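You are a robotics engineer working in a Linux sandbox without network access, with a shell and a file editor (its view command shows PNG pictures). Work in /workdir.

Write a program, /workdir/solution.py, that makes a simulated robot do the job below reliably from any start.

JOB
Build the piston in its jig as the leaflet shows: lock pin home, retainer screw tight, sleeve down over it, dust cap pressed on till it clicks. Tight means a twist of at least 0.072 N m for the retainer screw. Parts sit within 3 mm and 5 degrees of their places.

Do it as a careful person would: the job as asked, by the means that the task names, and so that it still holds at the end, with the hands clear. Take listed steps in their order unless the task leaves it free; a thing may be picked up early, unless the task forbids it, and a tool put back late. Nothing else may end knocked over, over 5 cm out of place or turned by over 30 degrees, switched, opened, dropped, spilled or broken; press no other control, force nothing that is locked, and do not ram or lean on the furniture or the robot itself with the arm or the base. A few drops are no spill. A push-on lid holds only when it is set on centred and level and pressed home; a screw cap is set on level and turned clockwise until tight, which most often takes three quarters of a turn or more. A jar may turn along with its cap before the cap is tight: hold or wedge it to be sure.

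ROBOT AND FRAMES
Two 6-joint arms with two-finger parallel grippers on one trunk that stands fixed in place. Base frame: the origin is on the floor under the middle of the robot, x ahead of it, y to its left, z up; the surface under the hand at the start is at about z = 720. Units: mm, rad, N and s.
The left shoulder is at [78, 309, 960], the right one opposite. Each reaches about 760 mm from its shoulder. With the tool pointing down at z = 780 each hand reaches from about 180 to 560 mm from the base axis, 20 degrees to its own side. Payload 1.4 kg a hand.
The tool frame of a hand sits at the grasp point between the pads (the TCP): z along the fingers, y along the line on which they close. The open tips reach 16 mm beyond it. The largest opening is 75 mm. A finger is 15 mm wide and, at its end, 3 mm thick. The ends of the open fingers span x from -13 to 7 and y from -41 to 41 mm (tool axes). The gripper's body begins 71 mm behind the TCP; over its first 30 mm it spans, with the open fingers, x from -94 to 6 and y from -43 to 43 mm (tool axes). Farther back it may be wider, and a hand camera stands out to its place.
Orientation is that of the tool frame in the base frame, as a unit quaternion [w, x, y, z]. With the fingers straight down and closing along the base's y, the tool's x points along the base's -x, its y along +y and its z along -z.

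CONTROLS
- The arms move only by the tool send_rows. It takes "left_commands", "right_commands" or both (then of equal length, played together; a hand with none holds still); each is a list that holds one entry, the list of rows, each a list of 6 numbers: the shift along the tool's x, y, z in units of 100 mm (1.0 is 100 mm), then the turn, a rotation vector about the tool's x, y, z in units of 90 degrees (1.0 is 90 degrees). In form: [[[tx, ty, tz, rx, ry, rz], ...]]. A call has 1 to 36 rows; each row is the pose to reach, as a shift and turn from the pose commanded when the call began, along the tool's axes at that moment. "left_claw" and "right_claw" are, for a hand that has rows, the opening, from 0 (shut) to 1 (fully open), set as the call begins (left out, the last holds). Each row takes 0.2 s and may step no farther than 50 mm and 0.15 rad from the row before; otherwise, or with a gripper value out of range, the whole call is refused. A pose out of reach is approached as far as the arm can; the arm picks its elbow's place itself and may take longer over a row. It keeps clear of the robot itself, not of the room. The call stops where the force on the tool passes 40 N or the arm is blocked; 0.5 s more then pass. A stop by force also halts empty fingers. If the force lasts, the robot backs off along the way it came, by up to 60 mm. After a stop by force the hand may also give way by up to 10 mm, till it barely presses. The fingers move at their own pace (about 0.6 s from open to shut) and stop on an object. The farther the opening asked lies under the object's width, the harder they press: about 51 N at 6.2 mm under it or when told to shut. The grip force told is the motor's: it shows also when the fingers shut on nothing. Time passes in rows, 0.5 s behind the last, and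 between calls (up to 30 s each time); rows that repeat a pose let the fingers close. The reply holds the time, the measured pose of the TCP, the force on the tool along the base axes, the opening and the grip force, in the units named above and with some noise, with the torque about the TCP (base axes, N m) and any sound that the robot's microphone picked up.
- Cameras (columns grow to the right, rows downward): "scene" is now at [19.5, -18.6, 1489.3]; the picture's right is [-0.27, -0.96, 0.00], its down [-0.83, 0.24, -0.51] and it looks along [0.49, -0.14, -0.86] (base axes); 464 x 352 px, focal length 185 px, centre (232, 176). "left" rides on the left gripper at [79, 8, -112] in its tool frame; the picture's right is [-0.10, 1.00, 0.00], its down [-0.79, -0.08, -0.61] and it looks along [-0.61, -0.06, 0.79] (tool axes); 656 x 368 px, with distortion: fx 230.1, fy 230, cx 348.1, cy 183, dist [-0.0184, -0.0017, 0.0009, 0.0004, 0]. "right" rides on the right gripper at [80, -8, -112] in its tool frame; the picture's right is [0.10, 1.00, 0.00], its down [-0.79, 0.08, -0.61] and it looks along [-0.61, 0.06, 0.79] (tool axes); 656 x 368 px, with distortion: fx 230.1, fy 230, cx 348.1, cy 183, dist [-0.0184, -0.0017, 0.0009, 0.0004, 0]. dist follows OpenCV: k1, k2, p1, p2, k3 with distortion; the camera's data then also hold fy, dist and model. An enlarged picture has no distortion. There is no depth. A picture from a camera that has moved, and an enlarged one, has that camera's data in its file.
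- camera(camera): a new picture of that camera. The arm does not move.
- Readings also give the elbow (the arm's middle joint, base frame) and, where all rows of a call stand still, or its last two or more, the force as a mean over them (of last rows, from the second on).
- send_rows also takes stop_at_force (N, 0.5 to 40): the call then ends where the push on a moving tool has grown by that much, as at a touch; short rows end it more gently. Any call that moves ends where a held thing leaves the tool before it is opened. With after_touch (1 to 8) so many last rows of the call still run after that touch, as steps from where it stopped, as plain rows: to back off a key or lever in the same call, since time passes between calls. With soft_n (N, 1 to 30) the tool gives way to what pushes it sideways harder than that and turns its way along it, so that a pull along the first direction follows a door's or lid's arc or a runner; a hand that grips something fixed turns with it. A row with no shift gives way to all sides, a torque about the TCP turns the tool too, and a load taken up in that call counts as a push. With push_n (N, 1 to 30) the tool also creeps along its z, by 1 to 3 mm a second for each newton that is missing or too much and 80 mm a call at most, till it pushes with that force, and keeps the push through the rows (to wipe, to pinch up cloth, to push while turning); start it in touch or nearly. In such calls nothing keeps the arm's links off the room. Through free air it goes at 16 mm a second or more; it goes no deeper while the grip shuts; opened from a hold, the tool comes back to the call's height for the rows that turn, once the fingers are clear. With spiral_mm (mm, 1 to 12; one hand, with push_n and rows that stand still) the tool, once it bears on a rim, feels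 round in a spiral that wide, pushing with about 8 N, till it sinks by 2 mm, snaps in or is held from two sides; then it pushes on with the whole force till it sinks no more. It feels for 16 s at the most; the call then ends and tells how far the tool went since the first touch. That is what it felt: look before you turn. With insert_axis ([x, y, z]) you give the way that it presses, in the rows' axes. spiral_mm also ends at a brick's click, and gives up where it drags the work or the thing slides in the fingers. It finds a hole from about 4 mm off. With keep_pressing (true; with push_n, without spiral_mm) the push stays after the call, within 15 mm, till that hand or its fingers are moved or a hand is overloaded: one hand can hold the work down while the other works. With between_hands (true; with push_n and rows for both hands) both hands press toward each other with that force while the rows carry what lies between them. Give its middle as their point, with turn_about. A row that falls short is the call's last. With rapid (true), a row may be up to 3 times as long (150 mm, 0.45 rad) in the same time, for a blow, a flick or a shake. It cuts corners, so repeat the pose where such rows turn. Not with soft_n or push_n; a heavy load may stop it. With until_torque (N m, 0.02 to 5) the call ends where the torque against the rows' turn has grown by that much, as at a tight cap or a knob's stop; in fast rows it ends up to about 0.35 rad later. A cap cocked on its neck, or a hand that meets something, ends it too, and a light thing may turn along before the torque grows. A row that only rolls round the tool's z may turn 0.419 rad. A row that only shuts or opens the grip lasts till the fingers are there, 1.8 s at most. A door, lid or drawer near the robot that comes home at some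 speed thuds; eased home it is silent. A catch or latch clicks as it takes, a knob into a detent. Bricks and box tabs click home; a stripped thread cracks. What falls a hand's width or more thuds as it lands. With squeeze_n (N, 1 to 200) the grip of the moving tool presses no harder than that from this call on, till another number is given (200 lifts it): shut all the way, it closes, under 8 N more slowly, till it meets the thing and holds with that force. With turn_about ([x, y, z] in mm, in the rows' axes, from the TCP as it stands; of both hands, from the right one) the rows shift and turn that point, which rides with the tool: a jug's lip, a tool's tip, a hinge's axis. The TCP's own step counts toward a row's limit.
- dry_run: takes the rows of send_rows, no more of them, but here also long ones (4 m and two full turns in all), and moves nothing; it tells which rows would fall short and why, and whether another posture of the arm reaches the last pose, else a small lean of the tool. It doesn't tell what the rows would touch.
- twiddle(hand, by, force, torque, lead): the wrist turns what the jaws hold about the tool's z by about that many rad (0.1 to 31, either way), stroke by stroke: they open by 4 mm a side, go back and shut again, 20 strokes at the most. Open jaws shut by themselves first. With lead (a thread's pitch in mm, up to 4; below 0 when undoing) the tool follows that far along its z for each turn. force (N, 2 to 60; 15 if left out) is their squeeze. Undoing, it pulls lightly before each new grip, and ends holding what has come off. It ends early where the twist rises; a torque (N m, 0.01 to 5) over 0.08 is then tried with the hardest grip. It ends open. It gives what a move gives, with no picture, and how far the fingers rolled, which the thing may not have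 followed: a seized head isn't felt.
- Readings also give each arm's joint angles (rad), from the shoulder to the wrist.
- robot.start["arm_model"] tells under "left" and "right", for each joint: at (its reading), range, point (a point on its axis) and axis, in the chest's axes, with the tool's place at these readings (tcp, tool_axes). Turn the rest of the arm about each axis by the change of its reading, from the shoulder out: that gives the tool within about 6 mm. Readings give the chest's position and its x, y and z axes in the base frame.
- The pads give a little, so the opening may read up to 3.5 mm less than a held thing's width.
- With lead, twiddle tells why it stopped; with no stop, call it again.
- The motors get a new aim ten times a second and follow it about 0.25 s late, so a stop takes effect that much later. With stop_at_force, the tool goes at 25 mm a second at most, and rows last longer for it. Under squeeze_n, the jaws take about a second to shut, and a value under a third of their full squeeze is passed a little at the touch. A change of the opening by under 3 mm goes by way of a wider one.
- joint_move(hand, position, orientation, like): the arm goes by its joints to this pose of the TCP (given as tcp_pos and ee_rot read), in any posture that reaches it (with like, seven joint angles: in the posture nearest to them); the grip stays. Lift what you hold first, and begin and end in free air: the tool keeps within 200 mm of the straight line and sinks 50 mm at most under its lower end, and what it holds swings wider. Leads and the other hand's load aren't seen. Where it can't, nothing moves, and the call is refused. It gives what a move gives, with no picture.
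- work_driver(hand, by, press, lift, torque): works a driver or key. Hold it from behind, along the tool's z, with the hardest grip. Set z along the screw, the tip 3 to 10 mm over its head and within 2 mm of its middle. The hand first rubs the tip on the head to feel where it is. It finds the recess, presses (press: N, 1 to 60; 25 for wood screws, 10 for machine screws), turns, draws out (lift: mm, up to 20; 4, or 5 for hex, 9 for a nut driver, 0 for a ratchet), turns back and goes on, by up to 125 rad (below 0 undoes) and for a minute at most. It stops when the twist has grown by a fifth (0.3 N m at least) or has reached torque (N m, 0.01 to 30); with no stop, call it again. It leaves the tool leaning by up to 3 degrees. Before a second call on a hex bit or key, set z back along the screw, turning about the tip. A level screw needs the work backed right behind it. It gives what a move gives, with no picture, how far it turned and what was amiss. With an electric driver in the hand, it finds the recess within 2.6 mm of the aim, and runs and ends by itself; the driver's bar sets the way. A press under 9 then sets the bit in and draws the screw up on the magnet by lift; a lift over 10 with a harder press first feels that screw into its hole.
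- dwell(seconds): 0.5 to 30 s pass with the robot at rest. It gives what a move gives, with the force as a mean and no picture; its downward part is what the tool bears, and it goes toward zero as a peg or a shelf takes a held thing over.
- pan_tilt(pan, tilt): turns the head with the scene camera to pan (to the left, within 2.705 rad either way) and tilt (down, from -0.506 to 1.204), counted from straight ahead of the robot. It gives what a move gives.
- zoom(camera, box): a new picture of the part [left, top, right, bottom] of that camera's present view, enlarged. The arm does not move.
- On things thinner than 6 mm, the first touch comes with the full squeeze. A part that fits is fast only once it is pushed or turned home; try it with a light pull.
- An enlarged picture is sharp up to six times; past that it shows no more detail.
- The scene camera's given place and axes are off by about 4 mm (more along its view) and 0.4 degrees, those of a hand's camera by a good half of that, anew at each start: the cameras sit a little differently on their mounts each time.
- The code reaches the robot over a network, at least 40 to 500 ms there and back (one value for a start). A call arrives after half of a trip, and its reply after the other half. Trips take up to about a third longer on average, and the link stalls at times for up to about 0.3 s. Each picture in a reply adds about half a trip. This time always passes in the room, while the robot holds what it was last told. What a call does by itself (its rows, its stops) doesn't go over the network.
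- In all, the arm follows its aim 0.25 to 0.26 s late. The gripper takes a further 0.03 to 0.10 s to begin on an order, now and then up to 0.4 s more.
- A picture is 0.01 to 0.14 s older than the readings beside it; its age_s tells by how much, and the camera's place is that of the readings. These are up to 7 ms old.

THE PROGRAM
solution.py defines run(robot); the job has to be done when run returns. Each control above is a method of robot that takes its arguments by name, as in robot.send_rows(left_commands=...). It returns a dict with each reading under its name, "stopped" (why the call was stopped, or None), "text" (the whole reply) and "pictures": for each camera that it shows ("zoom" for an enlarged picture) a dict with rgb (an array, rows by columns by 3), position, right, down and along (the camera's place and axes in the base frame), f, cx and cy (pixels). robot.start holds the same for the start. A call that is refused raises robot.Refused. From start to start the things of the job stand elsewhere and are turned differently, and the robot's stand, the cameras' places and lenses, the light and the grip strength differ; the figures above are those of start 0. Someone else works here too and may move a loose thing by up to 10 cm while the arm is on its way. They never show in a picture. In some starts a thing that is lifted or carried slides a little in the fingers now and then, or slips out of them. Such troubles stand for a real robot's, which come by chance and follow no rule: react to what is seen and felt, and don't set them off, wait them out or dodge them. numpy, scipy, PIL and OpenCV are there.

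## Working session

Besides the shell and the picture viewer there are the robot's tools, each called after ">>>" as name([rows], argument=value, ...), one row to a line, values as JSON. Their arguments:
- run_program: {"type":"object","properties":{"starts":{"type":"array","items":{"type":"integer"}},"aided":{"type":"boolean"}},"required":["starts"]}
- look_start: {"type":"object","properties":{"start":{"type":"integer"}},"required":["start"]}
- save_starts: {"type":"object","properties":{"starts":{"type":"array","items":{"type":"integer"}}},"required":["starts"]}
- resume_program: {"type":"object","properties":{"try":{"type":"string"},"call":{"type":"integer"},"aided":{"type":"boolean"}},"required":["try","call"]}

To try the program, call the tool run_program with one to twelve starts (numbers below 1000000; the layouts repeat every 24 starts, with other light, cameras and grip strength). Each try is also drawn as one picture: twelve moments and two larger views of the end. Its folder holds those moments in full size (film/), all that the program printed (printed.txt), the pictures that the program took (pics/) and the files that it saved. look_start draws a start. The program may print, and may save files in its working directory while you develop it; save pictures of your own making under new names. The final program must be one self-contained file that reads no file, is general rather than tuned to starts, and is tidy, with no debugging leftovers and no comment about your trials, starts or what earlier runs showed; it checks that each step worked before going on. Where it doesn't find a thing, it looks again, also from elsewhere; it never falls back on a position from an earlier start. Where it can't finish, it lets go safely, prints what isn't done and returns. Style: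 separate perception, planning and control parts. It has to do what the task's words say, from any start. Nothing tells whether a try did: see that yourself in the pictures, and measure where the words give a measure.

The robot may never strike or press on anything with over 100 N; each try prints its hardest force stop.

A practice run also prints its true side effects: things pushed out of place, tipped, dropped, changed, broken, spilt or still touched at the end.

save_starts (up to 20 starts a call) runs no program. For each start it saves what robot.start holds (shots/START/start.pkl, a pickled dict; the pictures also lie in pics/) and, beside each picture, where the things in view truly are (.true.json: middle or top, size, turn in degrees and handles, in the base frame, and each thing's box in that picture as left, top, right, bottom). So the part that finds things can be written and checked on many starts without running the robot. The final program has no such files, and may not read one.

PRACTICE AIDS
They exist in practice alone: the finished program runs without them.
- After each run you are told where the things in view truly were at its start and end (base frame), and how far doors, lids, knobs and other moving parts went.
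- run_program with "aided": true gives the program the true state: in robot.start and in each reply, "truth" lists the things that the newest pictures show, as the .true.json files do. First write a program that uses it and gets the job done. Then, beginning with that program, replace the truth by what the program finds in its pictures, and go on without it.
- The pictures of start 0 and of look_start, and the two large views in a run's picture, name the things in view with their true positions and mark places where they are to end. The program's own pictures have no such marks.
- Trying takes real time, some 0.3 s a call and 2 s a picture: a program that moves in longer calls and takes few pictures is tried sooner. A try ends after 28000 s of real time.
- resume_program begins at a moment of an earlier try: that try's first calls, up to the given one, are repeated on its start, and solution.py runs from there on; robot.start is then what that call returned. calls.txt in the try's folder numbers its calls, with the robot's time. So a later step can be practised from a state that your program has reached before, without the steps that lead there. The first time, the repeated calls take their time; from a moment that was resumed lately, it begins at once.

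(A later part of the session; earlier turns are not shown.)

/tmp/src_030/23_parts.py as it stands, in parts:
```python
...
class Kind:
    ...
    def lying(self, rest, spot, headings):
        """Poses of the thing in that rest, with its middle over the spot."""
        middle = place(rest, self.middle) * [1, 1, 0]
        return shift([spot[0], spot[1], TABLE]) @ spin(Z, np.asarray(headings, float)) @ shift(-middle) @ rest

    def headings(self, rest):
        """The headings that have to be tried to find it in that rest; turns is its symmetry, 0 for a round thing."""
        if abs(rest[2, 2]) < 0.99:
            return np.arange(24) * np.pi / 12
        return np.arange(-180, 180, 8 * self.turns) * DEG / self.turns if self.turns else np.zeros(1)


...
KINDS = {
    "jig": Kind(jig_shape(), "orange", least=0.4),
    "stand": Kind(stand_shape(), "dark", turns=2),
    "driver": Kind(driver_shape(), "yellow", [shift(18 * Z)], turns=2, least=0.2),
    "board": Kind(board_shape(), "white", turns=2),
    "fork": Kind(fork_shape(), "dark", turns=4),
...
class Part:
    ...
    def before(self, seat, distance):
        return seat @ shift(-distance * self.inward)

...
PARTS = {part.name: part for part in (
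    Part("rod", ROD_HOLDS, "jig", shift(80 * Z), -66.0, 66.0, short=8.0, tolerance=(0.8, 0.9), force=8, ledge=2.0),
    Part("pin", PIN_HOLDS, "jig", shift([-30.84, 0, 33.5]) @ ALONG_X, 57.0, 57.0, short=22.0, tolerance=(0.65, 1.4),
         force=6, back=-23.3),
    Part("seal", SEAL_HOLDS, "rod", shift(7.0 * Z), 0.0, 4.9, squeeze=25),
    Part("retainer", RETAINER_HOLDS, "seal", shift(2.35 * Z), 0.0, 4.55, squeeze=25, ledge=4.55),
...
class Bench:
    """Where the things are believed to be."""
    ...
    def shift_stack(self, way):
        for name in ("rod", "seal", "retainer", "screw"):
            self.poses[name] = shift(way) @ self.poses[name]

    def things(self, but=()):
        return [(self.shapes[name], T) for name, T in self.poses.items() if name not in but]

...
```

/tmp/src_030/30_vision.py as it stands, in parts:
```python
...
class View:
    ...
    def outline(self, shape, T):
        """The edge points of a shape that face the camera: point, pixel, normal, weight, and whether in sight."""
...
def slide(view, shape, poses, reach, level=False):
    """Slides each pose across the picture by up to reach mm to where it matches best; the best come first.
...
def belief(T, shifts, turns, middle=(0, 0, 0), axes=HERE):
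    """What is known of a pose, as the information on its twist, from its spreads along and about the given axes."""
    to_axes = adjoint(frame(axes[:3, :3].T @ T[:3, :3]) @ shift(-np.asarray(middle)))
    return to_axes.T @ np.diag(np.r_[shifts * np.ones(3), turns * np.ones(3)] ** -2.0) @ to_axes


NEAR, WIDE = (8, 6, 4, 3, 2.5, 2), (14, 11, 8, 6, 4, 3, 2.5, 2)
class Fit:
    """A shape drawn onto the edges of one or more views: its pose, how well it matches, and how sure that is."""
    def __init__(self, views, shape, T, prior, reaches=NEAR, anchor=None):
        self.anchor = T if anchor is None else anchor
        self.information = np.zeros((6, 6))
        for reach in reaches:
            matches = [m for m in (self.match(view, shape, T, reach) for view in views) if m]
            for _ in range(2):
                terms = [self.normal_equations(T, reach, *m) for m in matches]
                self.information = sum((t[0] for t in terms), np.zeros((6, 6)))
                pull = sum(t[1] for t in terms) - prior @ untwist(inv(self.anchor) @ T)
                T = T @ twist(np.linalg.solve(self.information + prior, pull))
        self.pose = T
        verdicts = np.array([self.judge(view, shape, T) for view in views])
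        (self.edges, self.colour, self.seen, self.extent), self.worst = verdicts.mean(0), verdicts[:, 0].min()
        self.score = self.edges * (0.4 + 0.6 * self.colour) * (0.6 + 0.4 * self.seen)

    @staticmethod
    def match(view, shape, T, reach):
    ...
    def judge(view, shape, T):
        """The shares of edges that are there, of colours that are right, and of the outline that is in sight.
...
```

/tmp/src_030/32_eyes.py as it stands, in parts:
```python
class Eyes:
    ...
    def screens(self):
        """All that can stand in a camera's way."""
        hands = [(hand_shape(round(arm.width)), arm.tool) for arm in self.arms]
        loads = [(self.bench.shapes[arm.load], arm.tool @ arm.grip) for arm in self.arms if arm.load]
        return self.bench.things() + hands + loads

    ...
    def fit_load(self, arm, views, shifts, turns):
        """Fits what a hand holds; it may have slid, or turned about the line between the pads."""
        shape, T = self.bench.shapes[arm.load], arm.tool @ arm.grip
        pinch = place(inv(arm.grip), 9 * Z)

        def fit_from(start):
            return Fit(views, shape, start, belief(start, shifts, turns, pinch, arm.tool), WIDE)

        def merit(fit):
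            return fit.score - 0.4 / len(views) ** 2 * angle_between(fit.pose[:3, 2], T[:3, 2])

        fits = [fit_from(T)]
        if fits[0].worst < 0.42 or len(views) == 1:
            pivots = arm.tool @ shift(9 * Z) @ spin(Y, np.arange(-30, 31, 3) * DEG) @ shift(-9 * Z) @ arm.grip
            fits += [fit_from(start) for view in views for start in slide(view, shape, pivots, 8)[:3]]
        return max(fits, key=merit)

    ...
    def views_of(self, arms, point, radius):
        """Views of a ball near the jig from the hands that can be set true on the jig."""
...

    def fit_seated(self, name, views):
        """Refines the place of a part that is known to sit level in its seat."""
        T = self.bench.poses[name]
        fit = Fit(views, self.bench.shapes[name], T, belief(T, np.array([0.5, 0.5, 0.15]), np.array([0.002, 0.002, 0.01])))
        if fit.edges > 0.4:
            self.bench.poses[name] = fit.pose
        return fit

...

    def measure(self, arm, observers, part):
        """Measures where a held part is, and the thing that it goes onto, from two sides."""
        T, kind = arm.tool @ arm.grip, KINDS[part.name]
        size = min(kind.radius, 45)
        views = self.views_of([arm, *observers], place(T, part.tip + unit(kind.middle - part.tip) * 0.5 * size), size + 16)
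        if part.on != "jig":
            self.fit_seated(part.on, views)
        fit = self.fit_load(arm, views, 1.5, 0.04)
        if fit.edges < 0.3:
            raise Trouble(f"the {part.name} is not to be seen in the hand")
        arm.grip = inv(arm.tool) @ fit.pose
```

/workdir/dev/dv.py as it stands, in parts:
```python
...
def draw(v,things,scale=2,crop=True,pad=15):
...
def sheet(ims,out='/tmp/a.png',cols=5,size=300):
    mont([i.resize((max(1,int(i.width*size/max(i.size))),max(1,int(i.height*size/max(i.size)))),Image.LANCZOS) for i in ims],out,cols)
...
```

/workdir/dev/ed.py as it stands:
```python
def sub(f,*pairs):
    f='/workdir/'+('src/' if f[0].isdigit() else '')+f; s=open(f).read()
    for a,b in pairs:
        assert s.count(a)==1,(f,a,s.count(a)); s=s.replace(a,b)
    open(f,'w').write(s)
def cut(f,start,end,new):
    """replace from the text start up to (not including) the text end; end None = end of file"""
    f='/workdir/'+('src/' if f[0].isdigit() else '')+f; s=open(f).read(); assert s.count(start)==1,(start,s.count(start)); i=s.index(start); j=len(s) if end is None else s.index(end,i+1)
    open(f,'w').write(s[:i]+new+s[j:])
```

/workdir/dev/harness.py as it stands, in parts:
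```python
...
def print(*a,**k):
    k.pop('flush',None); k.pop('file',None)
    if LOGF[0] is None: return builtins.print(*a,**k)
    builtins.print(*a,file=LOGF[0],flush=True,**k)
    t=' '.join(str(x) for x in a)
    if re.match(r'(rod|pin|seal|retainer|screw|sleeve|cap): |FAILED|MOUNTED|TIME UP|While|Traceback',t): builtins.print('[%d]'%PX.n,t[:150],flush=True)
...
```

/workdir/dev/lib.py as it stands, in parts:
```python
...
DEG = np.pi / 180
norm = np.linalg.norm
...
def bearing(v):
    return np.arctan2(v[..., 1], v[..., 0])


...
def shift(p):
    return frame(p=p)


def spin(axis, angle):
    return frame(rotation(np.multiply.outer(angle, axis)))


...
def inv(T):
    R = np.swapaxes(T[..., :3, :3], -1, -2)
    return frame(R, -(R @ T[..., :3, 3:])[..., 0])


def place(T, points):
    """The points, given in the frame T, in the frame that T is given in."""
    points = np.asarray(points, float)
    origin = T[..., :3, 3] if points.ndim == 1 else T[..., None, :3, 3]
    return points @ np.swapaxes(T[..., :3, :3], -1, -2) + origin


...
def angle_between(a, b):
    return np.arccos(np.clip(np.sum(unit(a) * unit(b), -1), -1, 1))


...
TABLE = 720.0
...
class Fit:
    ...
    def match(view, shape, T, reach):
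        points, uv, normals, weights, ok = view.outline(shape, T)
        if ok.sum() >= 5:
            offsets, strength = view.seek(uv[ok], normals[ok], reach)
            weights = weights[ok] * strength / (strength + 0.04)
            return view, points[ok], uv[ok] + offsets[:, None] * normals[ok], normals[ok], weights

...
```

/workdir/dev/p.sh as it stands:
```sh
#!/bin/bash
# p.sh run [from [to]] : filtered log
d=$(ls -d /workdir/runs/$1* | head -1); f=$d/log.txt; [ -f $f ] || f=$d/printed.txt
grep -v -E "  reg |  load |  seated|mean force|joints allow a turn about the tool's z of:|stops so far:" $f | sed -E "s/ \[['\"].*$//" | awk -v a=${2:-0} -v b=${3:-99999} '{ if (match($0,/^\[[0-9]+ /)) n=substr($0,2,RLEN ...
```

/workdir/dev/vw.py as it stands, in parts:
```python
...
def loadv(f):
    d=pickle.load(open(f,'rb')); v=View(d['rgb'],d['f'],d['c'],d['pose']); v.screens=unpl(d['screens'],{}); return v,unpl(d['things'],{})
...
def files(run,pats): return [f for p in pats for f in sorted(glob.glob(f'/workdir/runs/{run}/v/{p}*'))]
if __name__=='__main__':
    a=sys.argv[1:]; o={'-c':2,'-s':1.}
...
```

View /tmp/a.png

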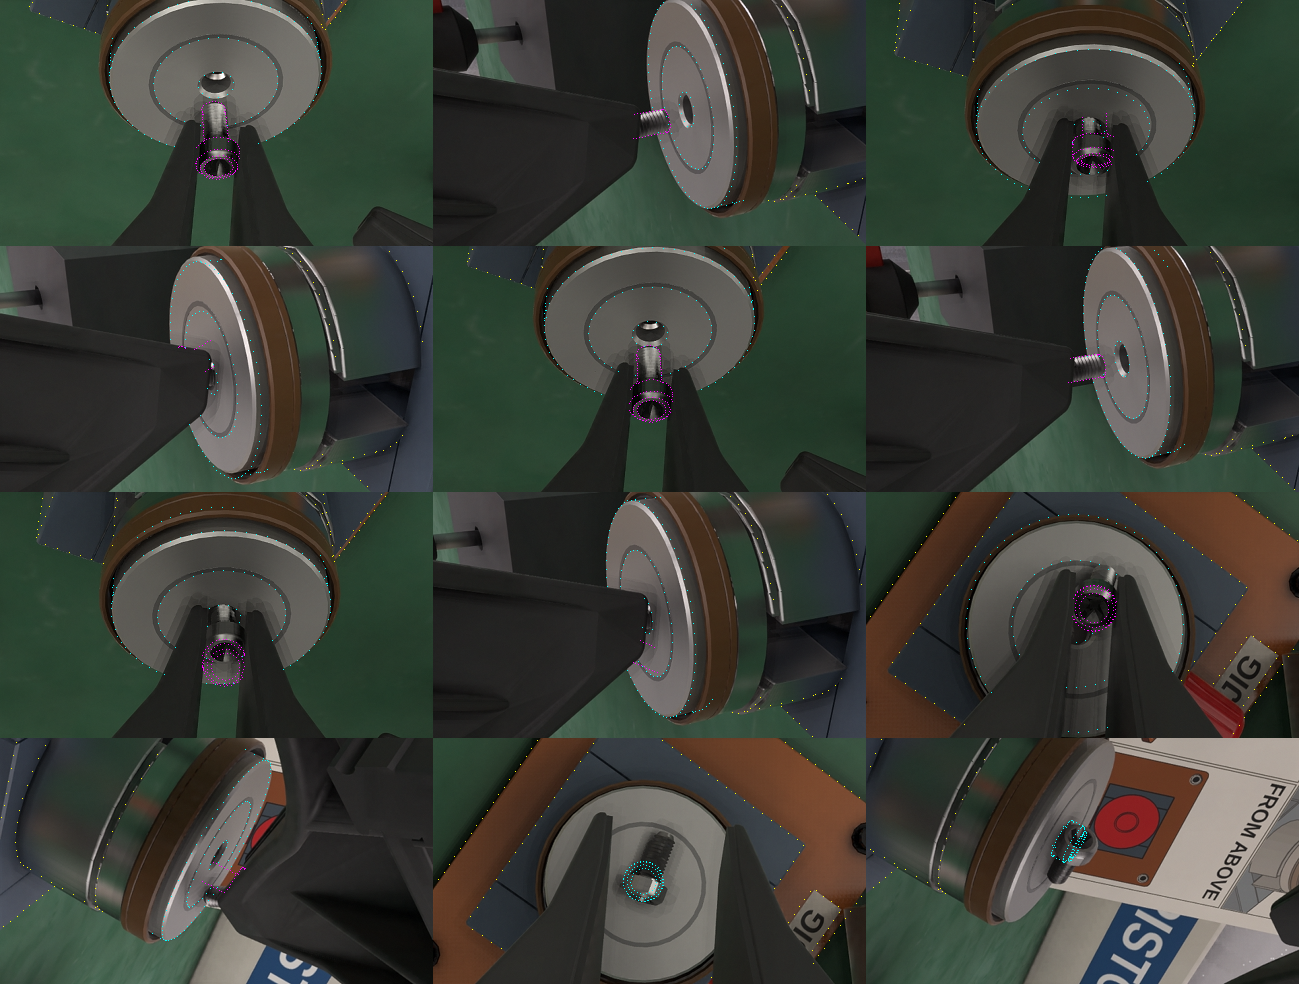

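```bash
cd /workdir/dev; python3 vw.py 030_start31 '234_*' '236_*' '237_*' '238_*' '239_*' '253_*' '255_*' '257_*' '259_*' -c 3 -s 0.66 && echo ok; cd ..; for s in 25 26 27 29 30 32 35; do echo == $s; W=150 dev/p.sh 030_start$s | grep -E "(measure|inspect) screw" | tail -n 9 | cut -c1-140 | awk '/inspect/{print p; print} {p=$0}' | uniq; done
```

```text
234_c565_done_screw_l.pkl 236_c565_done_screw_r.pkl 237_c569_ex_screw_r.pkl 238_c572_rf_screw_r.pkl 239_c586_grip_screw_r.pkl 253_c615_me_screw_r.pkl 255_c615_me_screw_l.pkl 257_c626_me_screw_r.pkl 259_c626_me_screw_l.pkl ok
== 25
== 26
[377 827s] measure screw tip [-2.87  1.    7.48] axis [ 7.7  -4.95] spin -40.0
[384 836s] inspect screw score 0.47 edges 0.51 worst 0.42 col 0.98 [ -1.97   0.39   5.25   0.83   7.47 -39.76] misfit [5.25 2.01 7.36]
[549 1248s] inspect screw score 0.51 edges 0.57 worst 0.46 col 0.98 [  0.26   0.12   0.88   0.51   0.05 -39.93] misfit [0.88 0.28 0.5 ]
== 27
[328 757s] measure screw tip [0.27 0.67 5.37] axis [ 0.37 -1.6 ] spin 10.1
[335 766s] inspect screw score 0.53 edges 0.59 worst 0.51 col 0.98 [-0.66  0.82  4.55  1.29  0.01 10.02] misfit [4.55 1.05 1.29]
[508 1256s] inspect screw score 0.54 edges 0.61 worst 0.56 col 0.98 [-0.55 -0.97 -0.4   0.25 -0.22 10.02] misfit [-0.4   1.11  0.33]
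== 29
[363 871s] measure screw tip [-1.25  1.26  6.95] axis [ 0.07 -1.9 ] spin -110.0
[370 882s] inspect screw score 0.52 edges 0.57 worst 0.44 col 0.98 [   1.14    0.44    5.19    0.77    1.24 -109.94] misfit [5.19 1.22 1.24]
[551 1394s] inspect screw score 0.56 edges 0.64 worst 0.63 col 0.98 [  -0.21   -0.74   -0.82   -0.3     0.98 -109.95] misfit [-0.82  0.77  0
== 30
[369 901s] measure screw tip [-0.79  3.19  1.08] axis [ 2.08 -2.62] spin -59.9
[376 913s] inspect screw score 0.39 edges 0.44 worst 0.42 col 0.98 [  1.66   1.93   3.25   1.34   2.88 -59.87] misfit [3.25 2.55 3.03]
[555 1410s] inspect screw score 0.54 edges 0.62 worst 0.61 col 0.98 [ -0.35  -0.3   -0.4    0.29   0.06 -59.89] misfit [-0.4   0.46  0.28]
== 32
[396 899s] measure screw tip [0.01 0.73 4.92] axis [ 0.09 -0.06] spin -50.2
[403 911s] inspect screw score 0.53 edges 0.59 worst 0.57 col 0.98 [  0.08  -0.52   4.44  -0.61  -0.25 -50.22] misfit [4.44 0.53 0.64]
[577 1370s] inspect screw score 0.54 edges 0.62 worst 0.58 col 0.98 [  0.54  -0.94  -0.12   0.42   0.67 -50.21] misfit [-0.12  1.08  0.77]
== 35
[521 1102s] measure screw tip [-4.16 -3.4  10.23] axis [26.41 11.59] spin 9.0
[528 1112s] inspect screw score 0.43 edges 0.49 worst 0.42 col 0.98 [ 0.13 -0.09  0.29 -0.33  0.15  9.1 ] misfit [0.29 0.15 0.36]
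[715 1597s] inspect screw score 0.61 edges 0.69 worst 0.64 col 0.98 [ 1.1   0.42 -0.24 -0.08  1.    9.1 ] misfit [-0.24  1.18  1.  ]
```

View /tmp/a.png

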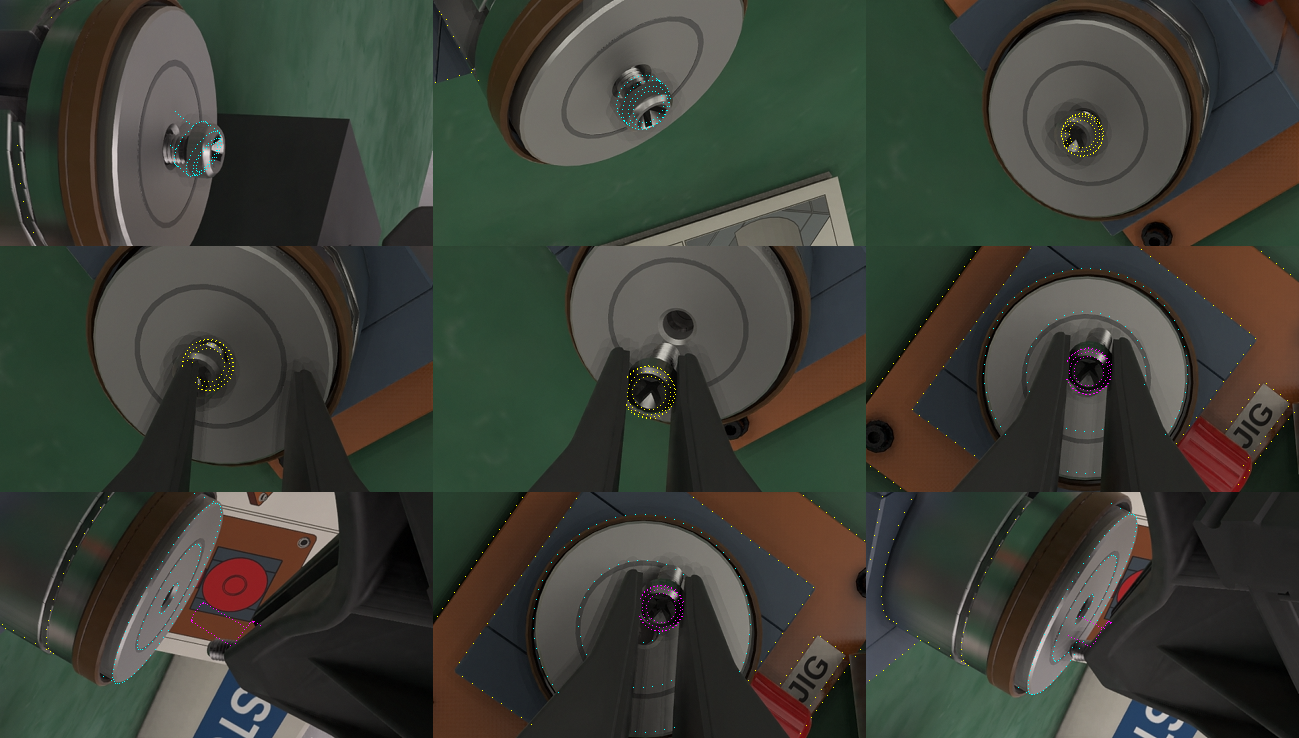

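```bash
cd /workdir; python3 - <<'EOF'
import re,glob,numpy as np
for d in sorted(glob.glob('runs/030_start*')):
    n=0
    for l in open(d+'/printed.txt'):
        m=re.match(r'\[(\d+) \d+s\]   load (\w+) (\d) edges \[(.*?)\] change \[(.*?)\] \[(.*?)\]',l)
        if m:
            e,r,t=(np.array(m.group(i).split(),float) for i in (4,5,6)); n+=1
            if np.linalg.norm(r)>4 or np.linalg.norm(t)>3 or e.min()<0.35: print(d[-2:],m.group(1),m.group(2),e,'rot',r.round(),'tip',t.round(1))
    print(d,n)
EOF
```

```text
25 145 pin [0.56] rot [ 2.  1. -0.] tip [0.6 0.8 3. ]
25 159 pin [0.53] rot [ 3.  2. -1.] tip [0.  1.2 5.9]
25 165 pin [0.46 0.47] rot [0. 3. 0.] tip [-1.   0.  -3.2]
25 299 retainer [0.83 0.34] rot [-0.  0. -0.] tip [-0.7 -0.2  0.5]
runs/030_start25 27
26 120 pin [0.49] rot [-4. -0. -0.] tip [-0.7 -3.8 -6. ]
26 142 pin [0.45 0.42] rot [-0. -5. -0.] tip [ 1.  -0.5  5. ]
26 321 screw [0.58 0.4 ] rot [-9. 27. -0.] tip [-9.6 -3.9  2.7]
26 329 screw [0.7  0.58] rot [  7. -17.   0.] tip [6.  2.8 2.8]
26 349 screw [0.48 0.46] rot [-11.  27.   1.] tip [-9.1 -4.8  3.6]
26 357 screw [0.53 0.68] rot [  8. -19.  -0.] tip [6.8 2.3 1.5]
26 377 screw [0.7 0. ] rot [-3.  9.  0.] tip [-4.6 -0.6  0.7]
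runs/030_start26 43
27 58 rod [0.56] rot [3. 3. 1.] tip [-0.   1.3 -3.9]
27 62 rod [0.56] rot [-3.  2.  0.] tip [-2.4 -3.7  0.9]
27 67 rod [0.63] rot [-2.  3.  0.] tip [-2.9 -1.8 -0. ]
27 122 pin [0.5] rot [-3.  1.  1.] tip [ 0.4 -1.5  3.9]
27 146 pin [0.43 0.39] rot [0. 3. 2.] tip [-0.1  2.1 -4. ]
27 245 retainer [0.81 0.32] rot [-0. -0.  0.] tip [-0.  -0.   0.1]
27 301 screw [0.65] rot [-3. -4.  0.] tip [ 1.4 -2.1  0. ]
27 568 sleeve [0.53] rot [ 0. -1.  0.] tip [0.2 0.6 3.4]
runs/030_start27 37
29 121 pin [0.38 0.56] rot [-0. -5.  1.] tip [-0.4  0.9  6.5]
29 327 screw [0.47 0.54] rot [-5. 13.  1.] tip [-5.3 -2.  -1. ]
29 334 screw [0.55 0.61] rot [  5. -16.  -1.] tip [4.2 0.4 3.7]
runs/030_start29 42
30 132 pin [0.61 0.3 ] rot [ 0. -0. -1.] tip [ 0.2 -0.6 -0.1]
30 138 pin [0.58 0.23] rot [-0.  0. -0.] tip [-0.  -0.2 -0.1]
30 145 pin [0.58 0.28] rot [-0.  1. -0.] tip [-0.2 -0.1 -1.4]
30 151 pin [0.42 0.44] rot [ 0. -6.  0.] tip [-1.2  0.2  8.2]
30 289 retainer [0.74 0.34] rot [-0.  1.  0.] tip [-1.  -0.6  1.2]
30 343 screw [0.32 0.37] rot [ 12. -22.  -0.] tip [11.8  5.   3.8]
30 351 screw [0.67 0.37] rot [-7. 13.  0.] tip [-7.8 -2.1 -3.6]
30 356 screw [0.69 0.33] rot [-0.  2.  0.] tip [-0.6 -0.3  0.3]
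30 362 screw [0.7  0.34] rot [ 0. -0.  0.] tip [0.1 0.  0.1]
30 369 screw [0.52 0.6 ] rot [-2.  3.  0.] tip [-4.  -0.7 -2.2]
30 568 sleeve [0.64] rot [ 1. -1.  0.] tip [-0.4 -1.1  3.5]
runs/030_start30 54
31 137 pin [0.42] rot [ 3. -4. -1.] tip [3.2 1.7 6.1]
31 503 screw [0.63] rot [-2. -6. -0.] tip [2.7 0.1 1.4]
31 529 screw [0.56 0.44] rot [-5. 17.  2.] tip [-5.3 -0.9  0. ]
31 536 screw [0.71 0.62] rot [  6. -17.  -1.] tip [5.4 1.1 1.5]
31 555 screw [0.52 0.4 ] rot [ 11. -29.  -2.] tip [9.6 3.7 3.7]
31 586 screw [0.61] rot [-0.  1. -0.] tip [2.3 2.5 0.8]
31 593 screw [0.59 0.44] rot [3. 3. 0.] tip [-0.3 -0.2 -0.6]
runs/030_start31 60
32 88 pin [0.47] rot [0. 0. 0.] tip [ 1.1 -1.6 -2.9]
32 94 pin [0.4  0.53] rot [ 0. -5. -0.] tip [-0.8 -0.2  6. ]
32 366 screw [0.66] rot [-1. -4. -0.] tip [ 2.1 -0.1 -0.3]
32 650 sleeve [0.47] rot [ 0. -0. -0.] tip [-0.   2.7  3.5]
32 741 cap [0.34 0.52] rot [ 1. -0.  0.] tip [-2.1 -0.8  1. ]
32 749 cap [0.33 0.53] rot [ 0. -0.  0.] tip [ 0.3 -0.   0.2]
runs/030_start32 45
35 135 pin [0.54] rot [-2. -0. -1.] tip [-0.6 -1.8  3.1]
35 156 pin [0.47 0.4 ] rot [-0.  3.  1.] tip [-2.5  1.2 -1.8]
35 362 screw [0.49 0.4 ] rot [-15.  28.   1.] tip [-10.3  -6.2   2.8]
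35 377 screw [0.68 0.51] rot [ 14. -25.  -0.] tip [7.7 4.8 3. ]
35 397 screw [0.48 0.48] rot [-11.  19.   1.] tip [-6.7 -4.3  2.1]
35 410 screw [0.66 0.51] rot [ 13. -23.  -0.] tip [6.5 4.2 2.1]
35 438 screw [0.73 0.6 ] rot [ 3. -3. -0.] tip [ 2.6  1.9 -1.1]
35 458 screw [0.54 0.45] rot [-15.  27.   1.] tip [-8.7 -5.3  2.3]
35 466 screw [0.7  0.48] rot [ 15. -27.  -0.] tip [7.8 4.9 3.5]
35 484 screw [0.5  0.28] rot [-16.  27.   1.] tip [-12.   -8.6   5.5]
35 492 screw [0.47 0.8 ] rot [ 13. -27.  -1.] tip [14.   5.9  3.2]
35 521 screw [0.54 0.4 ] rot [-15.  26.   1.] tip [-6.1 -1.4  4.2]
35 867 cap [0.44 0.59] rot [ 0. -0. -0.] tip [-2.1 -1.4  1.9]
35 886 cap [0.33 0.61] rot [ 0. -0.  0.] tip [ 0.  -0.1  0.4]
runs/030_start35 74
```

```bash
cd /workdir/dev; cat ed.py; python3 - <<'EOF'
from ed import *
sub('30_vision.py',
("""        verdicts = np.array([self.judge(view, shape, T) for view in views])
        (self.edges, self.colour, self.seen, self.extent), self.worst = verdicts.mean(0), verdicts[:, 0].min()
""","""        verdicts = np.array([self.judge(view, shape, T) for view in views])
        self.edges, self.colour = np.average(verdicts[:, :2], 0, verdicts[:, 2] + 1e-6)
        self.seen, self.extent = verdicts[:, 2:].mean(0)
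        self.worst = verdicts[:, 0].min()
"""))
sub('32_eyes.py',
("""        pinch = place(inv(arm.grip), 9 * Z)
""","""        pinch = place(inv(arm.grip), 9 * Z)
        views = [view for view in views if view.outline(shape, T)[4].sum() >= 20] or views[:1]
"""),
("""        if part.on != "jig":
            self.fit_seated(part.on, views)
        fit = self.fit_load""","""        self.follow_stack(part.on, views)
        fit = self.fit_load"""))
cut('32_eyes.py','    def fit_seated(self','    def measure(self','''    def follow_stack(self, name, views):
        """Refines the place of the stack, which has some play in the jig, on one of its parts."""
        if name != "jig":
            shape, T = self.bench.shapes[name], self.bench.poses[name]
            starts = [T] + [start for view in views for start in slide(view, shape, T[None], 5, True)]
            fits = [Fit(views, shape, start, belief(T, np.array([1.5, 1.5, 0.3]), 0.005)) for start in starts]
            fit = max(fits, key=lambda f: f.edges + 0.03 * (f is fits[0]))
            if fit.edges > 0.4 and fit.seen > 0.15:
                self.bench.shift_stack((fit.pose - T)[:3, 3] * [1, 1, 0])
                for view in views:
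                    view.screens = self.screens()
            return fit

    def inspect(self, arms, part):
        """Measures a part that is believed to be at or near its seat; forgets its place if it is not there."""
        kind = KINDS[part.name]
        views = self.views_of(arms, place(self.bench.poses[part.name], part.shown), min(kind.radius, 35) + 10)
        self.follow_stack(part.on, views)
        return self.fit_at_seat(part, views)

    def fit_at_seat(self, part, views):
        """Tells apart whether a part is home, stands before its seat or, if it is small, has toppled there."""
        kind, T, seat = KINDS[part.name], self.bench.poses[part.name], self.bench.seat(part)
        home = seat @ spin(Z, bearing((inv(seat) @ T)[:3, 0]))
        starts = np.array([T, home, part.before(home, part.short)])
        starts = [*starts, *(start for view in views for start in slide(view, kind.shape, starts, 8)[:2])]
        for upset in kind.upsets if kind.radius < 10 else []:
            toppled = shift((seat[2, 3] - TABLE) * Z) @ kind.lying(upset, seat[:3, 3], kind.headings(upset))
            starts += [start for view in views for start in slide(view, kind.shape, toppled, 18, True)[:3]]
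        fits = [Fit(views, kind.shape, start, belief(start, 1.5, 0.04), WIDE) for start in starts]
        longest = max(1, *(fit.extent for fit in fits))
        fit = max(fits, key=lambda f: f.score + 0.3 * f.extent / longest)
        if fit.score > 0.22:
            self.bench.poses[part.name] = fit.pose
        else:
            del self.bench.poses[part.name]
        return fit

    def gauge_stack(self, arms):
        """Gives where the screw's seat is now."""
        self.follow_stack("retainer", self.views_of(arms, self.bench.seat(PARTS["screw"])[:3, 3], 30))
        return shift(self.bench.seat(PARTS["screw"])[:3, 3])

''')
sub('23_parts.py',
("""        for name in ("rod", "seal", "retainer", "screw"):
            self.poses[name] = shift(way) @ self.poses[name]
""","""        for name, T in self.poses.items():
            if name in PARTS and norm((T - self.poses["jig"])[:2, 3]) < 12:
                self.poses[name] = shift(way) @ T
"""))
EOF
cd ..; python3 build.py lib; cd dev; cat > t36.py <<'EOF'
"""offline measure/inspect on saved views: t36.py RUN part me|done [calls]"""
from vw import *
import types
def scene(run,fs,part):
    vs=[loadv(f) for f in fs]; views=[v for v,_ in vs]; sc=views[-1].screens
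    b=Bench(); hands=[]; extra=[]
    inv_sh={id(k.shape):n for n,k in KINDS.items()}
    for sh,T in sc:
        n=inv_sh.get(id(sh))
        if n: b.poses[n]=T
        else: extra.append((sh,T))
    names=list(PARTS); b.mounted=['jig']+names[:names.index(part.name)]
    e=object.__new__(Eyes); e.bench=b; e.arms=[]
    return e,b,views,extra,vs[-1][1]
def groups(run,pat):
    g={}
    for f in files(run,[pat]): g.setdefault(int(f.split('_c')[-1].split('_')[0]),[]).append(f)
    return {c:fs[1::2] if len(fs)>1 else fs for c,fs in g.items()}
if __name__=='__main__':
  part=PARTS[sys.argv[2]]; mode=sys.argv[3]; calls=[int(x) for x in sys.argv[4:]]; ims=[]
  for run in sys.argv[1].split(','):
    run='030_start'+run if len(run)<3 else run
    for c,fs in groups(run,f'*_{mode}_{part.name}_*').items():
        if calls and c not in calls: continue
        e,b,views,extra,old=scene(run,fs,part); seat0=b.seat(part)
        if mode=='me':
            T=b.poses.pop(part.name); tool=min((H for _,H in extra[-2:]),key=lambda H:norm(H[:3,3]-T[:3,3]))
            arm=types.SimpleNamespace(load=part.name,tool=tool,grip=inv(tool)@T)
            e.screens=lambda:b.things()+extra+[(KINDS[part.name].shape,T)]
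            st=e.follow_stack(part.on,views); fit=e.fit_load(arm,views,1.5,0.04)
        else:
            T=b.poses[part.name]; e.screens=lambda:b.things()+extra
            st=e.follow_stack(part.on,views); fit=e.fit_at_seat(part,views)
        seat=b.seat(part); U=inv(seat)@fit.pose; O=inv(seat)@old[-1][1]; P=inv(seat)@T
        if mode=='done' or calls or angle_between(U[:3,2],O[:3,2])>2*DEG or norm(place(U,part.tip)-place(O,part.tip))>1 or angle_between(U[:3,2],P[:3,2])>6*DEG or norm((seat-seat0)[:3,3])>1.2:
            f=lambda U:'%s %s'%((place(U,part.tip)-part.tip).round(1),(U[:2,2]/DEG).round())
            print(run[-2:],c,'stack',(seat-seat0)[:2,3].round(1),st and '%.2f'%st.edges,'prior',f(P),'old',f(O),'NEW',f(U),'sc %.2f ext %.0f'%(fit.score,fit.extent))
            for v in views:
                ims.append(draw(v,[(KINDS[part.name].shape,fit.pose)],3,True,pad=30))
  if ims: sheet(ims[:48],cols=8 if len(ims)>24 else 6,size=162 if len(ims)>24 else 215)
EOF
python3 t36.py 26,27,29,30,31,32,35 screw me
```

```text
def sub(f,*pairs):
    f='/workdir/'+('src/' if f[0].isdigit() else '')+f; s=open(f).read()
    for a,b in pairs:
        assert s.count(a)==1,(f,a,s.count(a)); s=s.replace(a,b)
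    open(f,'w').write(s)
def cut(f,start,end,new):
    """replace from the text start up to (not including) the text end; end None = end of file"""
    f='/workdir/'+('src/' if f[0].isdigit() else '')+f; s=open(f).read(); assert s.count(start)==1,(start,s.count(start)); i=s.index(start); j=len(s) if end is None else s.index(end,i+1)
    open(f,'w').write(s[:i]+new+s[j:])
26 298 stack [0.2 0.2] 0.73 prior [ 2.8 -0.7 24. ] [-0.  0.] old [ 1.3  0.2 24.5] [ 3. -2.] NEW [ 2.6 -0.5 24.3] [-1.  0.] sc 0.54 ext 23
26 321 stack [-0.4  0.1] 0.73 prior [-1.2  0.8  6.2] [ 3. -1.] old [-10.2   5.7   8.9] [ 25. -15.] NEW [-1.2  0.9  6.3] [ 2. -1.] sc 0.65 ext 35
26 329 stack [-0.7 -0. ] 0.63 prior [ 3.6  0.  24.1] [-0.  0.] old [ 9.6 -2.9 26.9] [-16.   9.] NEW [ 8.5 -2.3 26.5] [-13.   8.] sc 0.55 ext 20
26 349 stack [-0.1 -0.1] 0.45 prior [-1.1  1.   6.4] [ 1. -2.] old [-10.5   5.1  10. ] [ 26. -15.] NEW [-1.2  1.1  6.4] [ 1. -1.] sc 0.65 ext 35
26 357 stack [ 0.6 -0.1] 0.73 prior [ 0.6  0.5 22.9] [-0.  0.] old [ 6.7 -3.3 24.4] [-18.  10.] NEW [ 4.  -0.5 23.6] [-10.   6.] sc 0.48 ext 14
26 377 stack [0.1 0.7] 0.66 prior [ 0.5 -2.2  6.8] [-0.  0.] old [-2.9  1.   7.5] [ 8. -5.] NEW [-1.2  0.1  6.9] [ 7. -5.] sc 0.61 ext 23
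29 327 stack [-0.5 -0.3] 0.67 prior [-0.4  0.2  4.6] [0. 0.] old [-3.2  5.2  3.6] [  7. -12.] NEW [-0.6  0.2  4.6] [ 1. -0.] sc 0.62 ext 33
29 334 stack [-0.6 -0.2] 0.62 prior [ 2.1 -3.  24.7] [-0.  1.] old [ 3.  -7.  28.4] [-7. 16.] NEW [ 4.  -6.1 27.1] [-4.  6.] sc 0.52 ext 21
29 363 stack [-0.1 -0.1] 0.67 prior [-1.1  0.6  6.2] [ 0. -0.] old [-1.3  1.3  6.9] [ 0. -2.] NEW [-1.3  1.5  6.2] [ 2. -4.] sc 0.60 ext 32
30 343 stack [-0.3 -1.6] 0.60 prior [0.9 1.  4.8] [ 1. -0.] old [ 8.  -9.7  8.6] [-15.  18.] NEW [0.9 1.  4.8] [ 0. -0.] sc 0.60 ext 29
30 351 stack [-1.6 -1. ] 0.67 prior [-0.1  0.  18.1] [ 0. -0.] old [-3.7  7.2 14.5] [ 10. -11.] NEW [-3.7  7.2 14.5] [ 10. -11.] sc 0.49 ext 18
30 356 stack [-1.8 -1.1] 0.63 prior [ 3.6 -2.6 16.3] [-1.  0.] old [ 3.1 -2.  16.6] [ 0. -1.] NEW [ 3.1 -2.  16.6] [ 0. -1.] sc 0.48 ext 19
30 362 stack [-2.1 -0.6] 0.65 prior [ 1.4 -3.8 16.2] [-0.  1.] old [ 1.4 -3.8 16.4] [-1.  1.] NEW [ 1.4 -3.8 16.4] [-1.  1.] sc 0.49 ext 20
30 369 stack [-1.7 -1. ] 0.63 prior [ 2.  -2.1  3.3] [-0. -0.] old [0.5 1.7 1.1] [ 2. -3.] NEW [0.5 1.7 1.1] [ 2. -3.] sc 0.43 ext 14
31 529 stack [-0.3  0. ] 0.51 prior [-0.7  0.6  5.4] [ 1. -0.] old [-4.7  4.1  5.4] [ 15. -10.] NEW [-0.9  0.7  5.3] [ 1. -1.] sc 0.60 ext 32
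31 536 stack [-0.7 -0.5] 0.59 prior [-2.2 -0.8 21.3] [ 1. -0.] old [ 2.  -4.3 22.8] [-15.   9.] NEW [ 2.  -4.3 22.8] [-15.   9.] sc 0.56 ext 23
31 555 stack [ 0.5 -0.4] 0.76 prior [0.3 0.1 5.3] [-0.  0.] old [ 9.2 -4.9  9.1] [-25.  15.] NEW [0.1 0.2 5.3] [ 0. -0.] sc 0.61 ext 33
31 593 stack [-1.3  1.9] 0.58 prior [ 0.8 -0.1 23.3] [-1.  0.] old [ 0.5 -0.  22.7] [-1. -4.] NEW [ 0.5 -0.  22.7] [-1. -4.] sc 0.46 ext 16
31 607 stack [-0.3  1.4] 0.67 prior [-0.9  0.  14.3] [-1. -1.] old [-0.7  0.1 14.3] [-2. -1.] NEW [-0.7  0.1 14.3] [-2. -1.] sc 0.49 ext 18
31 626 stack [-0.9  0.9] 0.75 prior [-3.8 -3.3  6.4] [0. 0.] old [-4.  -3.4  6.1] [1. 1.] NEW [-4.  -3.4  6.1] [1. 1.] sc 0.46 ext 15
32 396 stack [-1.2 -0.2] 0.66 prior [-0.1  0.1  5.5] [ 2. -2.] old [0.5 0.2 4.9] [ 0. -0.] NEW [-0.3  0.3  5.5] [ 3. -3.] sc 0.55 ext 27
35 362 stack [0.3 0.7] 0.66 prior [1.1 1.1 7.5] [-0. -0.] old [-10.   -3.4  10.4] [28. 10.] NEW [0.9 1.  7.7] [ 0. -0.] sc 0.64 ext 35
35 377 stack [-0.1  0.1] 0.79 prior [ 0.9 -2.1 15.8] [1. 1.] old [ 9.3  1.5 18.8] [-25.  -9.] NEW [ 9.3  1.5 18.8] [-25.  -9.] sc 0.53 ext 19
35 397 stack [0.9 0.6] 0.61 prior [-2.9 -0.4  8.2] [0. 0.] old [-10.2  -3.6  10.3] [20.  8.] NEW [-2.8 -0.4  8.2] [-0.  0.] sc 0.62 ext 33
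35 410 stack [0.3 0.5] 0.78 prior [ 0.  -1.  14.9] [-0. -0.] old [ 7.1  2.2 17. ] [-24.  -9.] NEW [ 7.1  2.2 17. ] [-24.  -9.] sc 0.51 ext 18
35 458 stack [ 0. -0.] 0.75 prior [-0.8 -0.1  7.8] [ 0. -0.] old [-10.2  -4.   10.2] [28. 10.] NEW [-2.2 -0.7  7.8] [5. 2.] sc 0.64 ext 34
35 466 stack [ 0.3 -0.3] 0.70 prior [ 5.   2.4 29.9] [-1. -0.] old [13.4  6.1 33.4] [-28. -11.] NEW [13.4  6.1 33.4] [-28. -11.] sc 0.52 ext 20
35 484 stack [ 0. -0.] 0.77 prior [-0.8 -0.3  7.1] [0. 0.] old [-14.   -6.9  12.7] [28. 11.] NEW [-2.3 -0.9  7.1] [6. 2.] sc 0.62 ext 31
35 492 stack [-0.8 -1. ] 0.72 prior [ 5.9  2.6 29.7] [-1. -0.] old [20.6  6.3 32.9] [-28.  -8.] NEW [14.4  7.5 33.3] [-27. -11.] sc 0.43 ext 16
35 500 stack [-1.  -0.7] 0.77 prior [ 1.2 -0.4 15.3] [-0.  0.] old [ 1.5 -0.1 15. ] [-0. -1.] NEW [ 1.5 -0.1 15. ] [-0. -1.] sc 0.41 ext 9
35 505 stack [-0.8 -0.9] 0.79 prior [ 2.7  1.2 16.2] [-0. -1.] old [ 2.8  1.2 15.9] [-0. -1.] NEW [ 2.8  1.2 15.9] [-0. -1.] sc 0.37 ext 8
35 521 stack [ 0.2 -0.9] 0.69 prior [ 1.9 -2.5  6. ] [-0.  1.] old [-4.3 -2.9 10.3] [26. 12.] NEW [ 2.  -2.8  6.1] [-1.  2.] sc 0.35 ext 10
```

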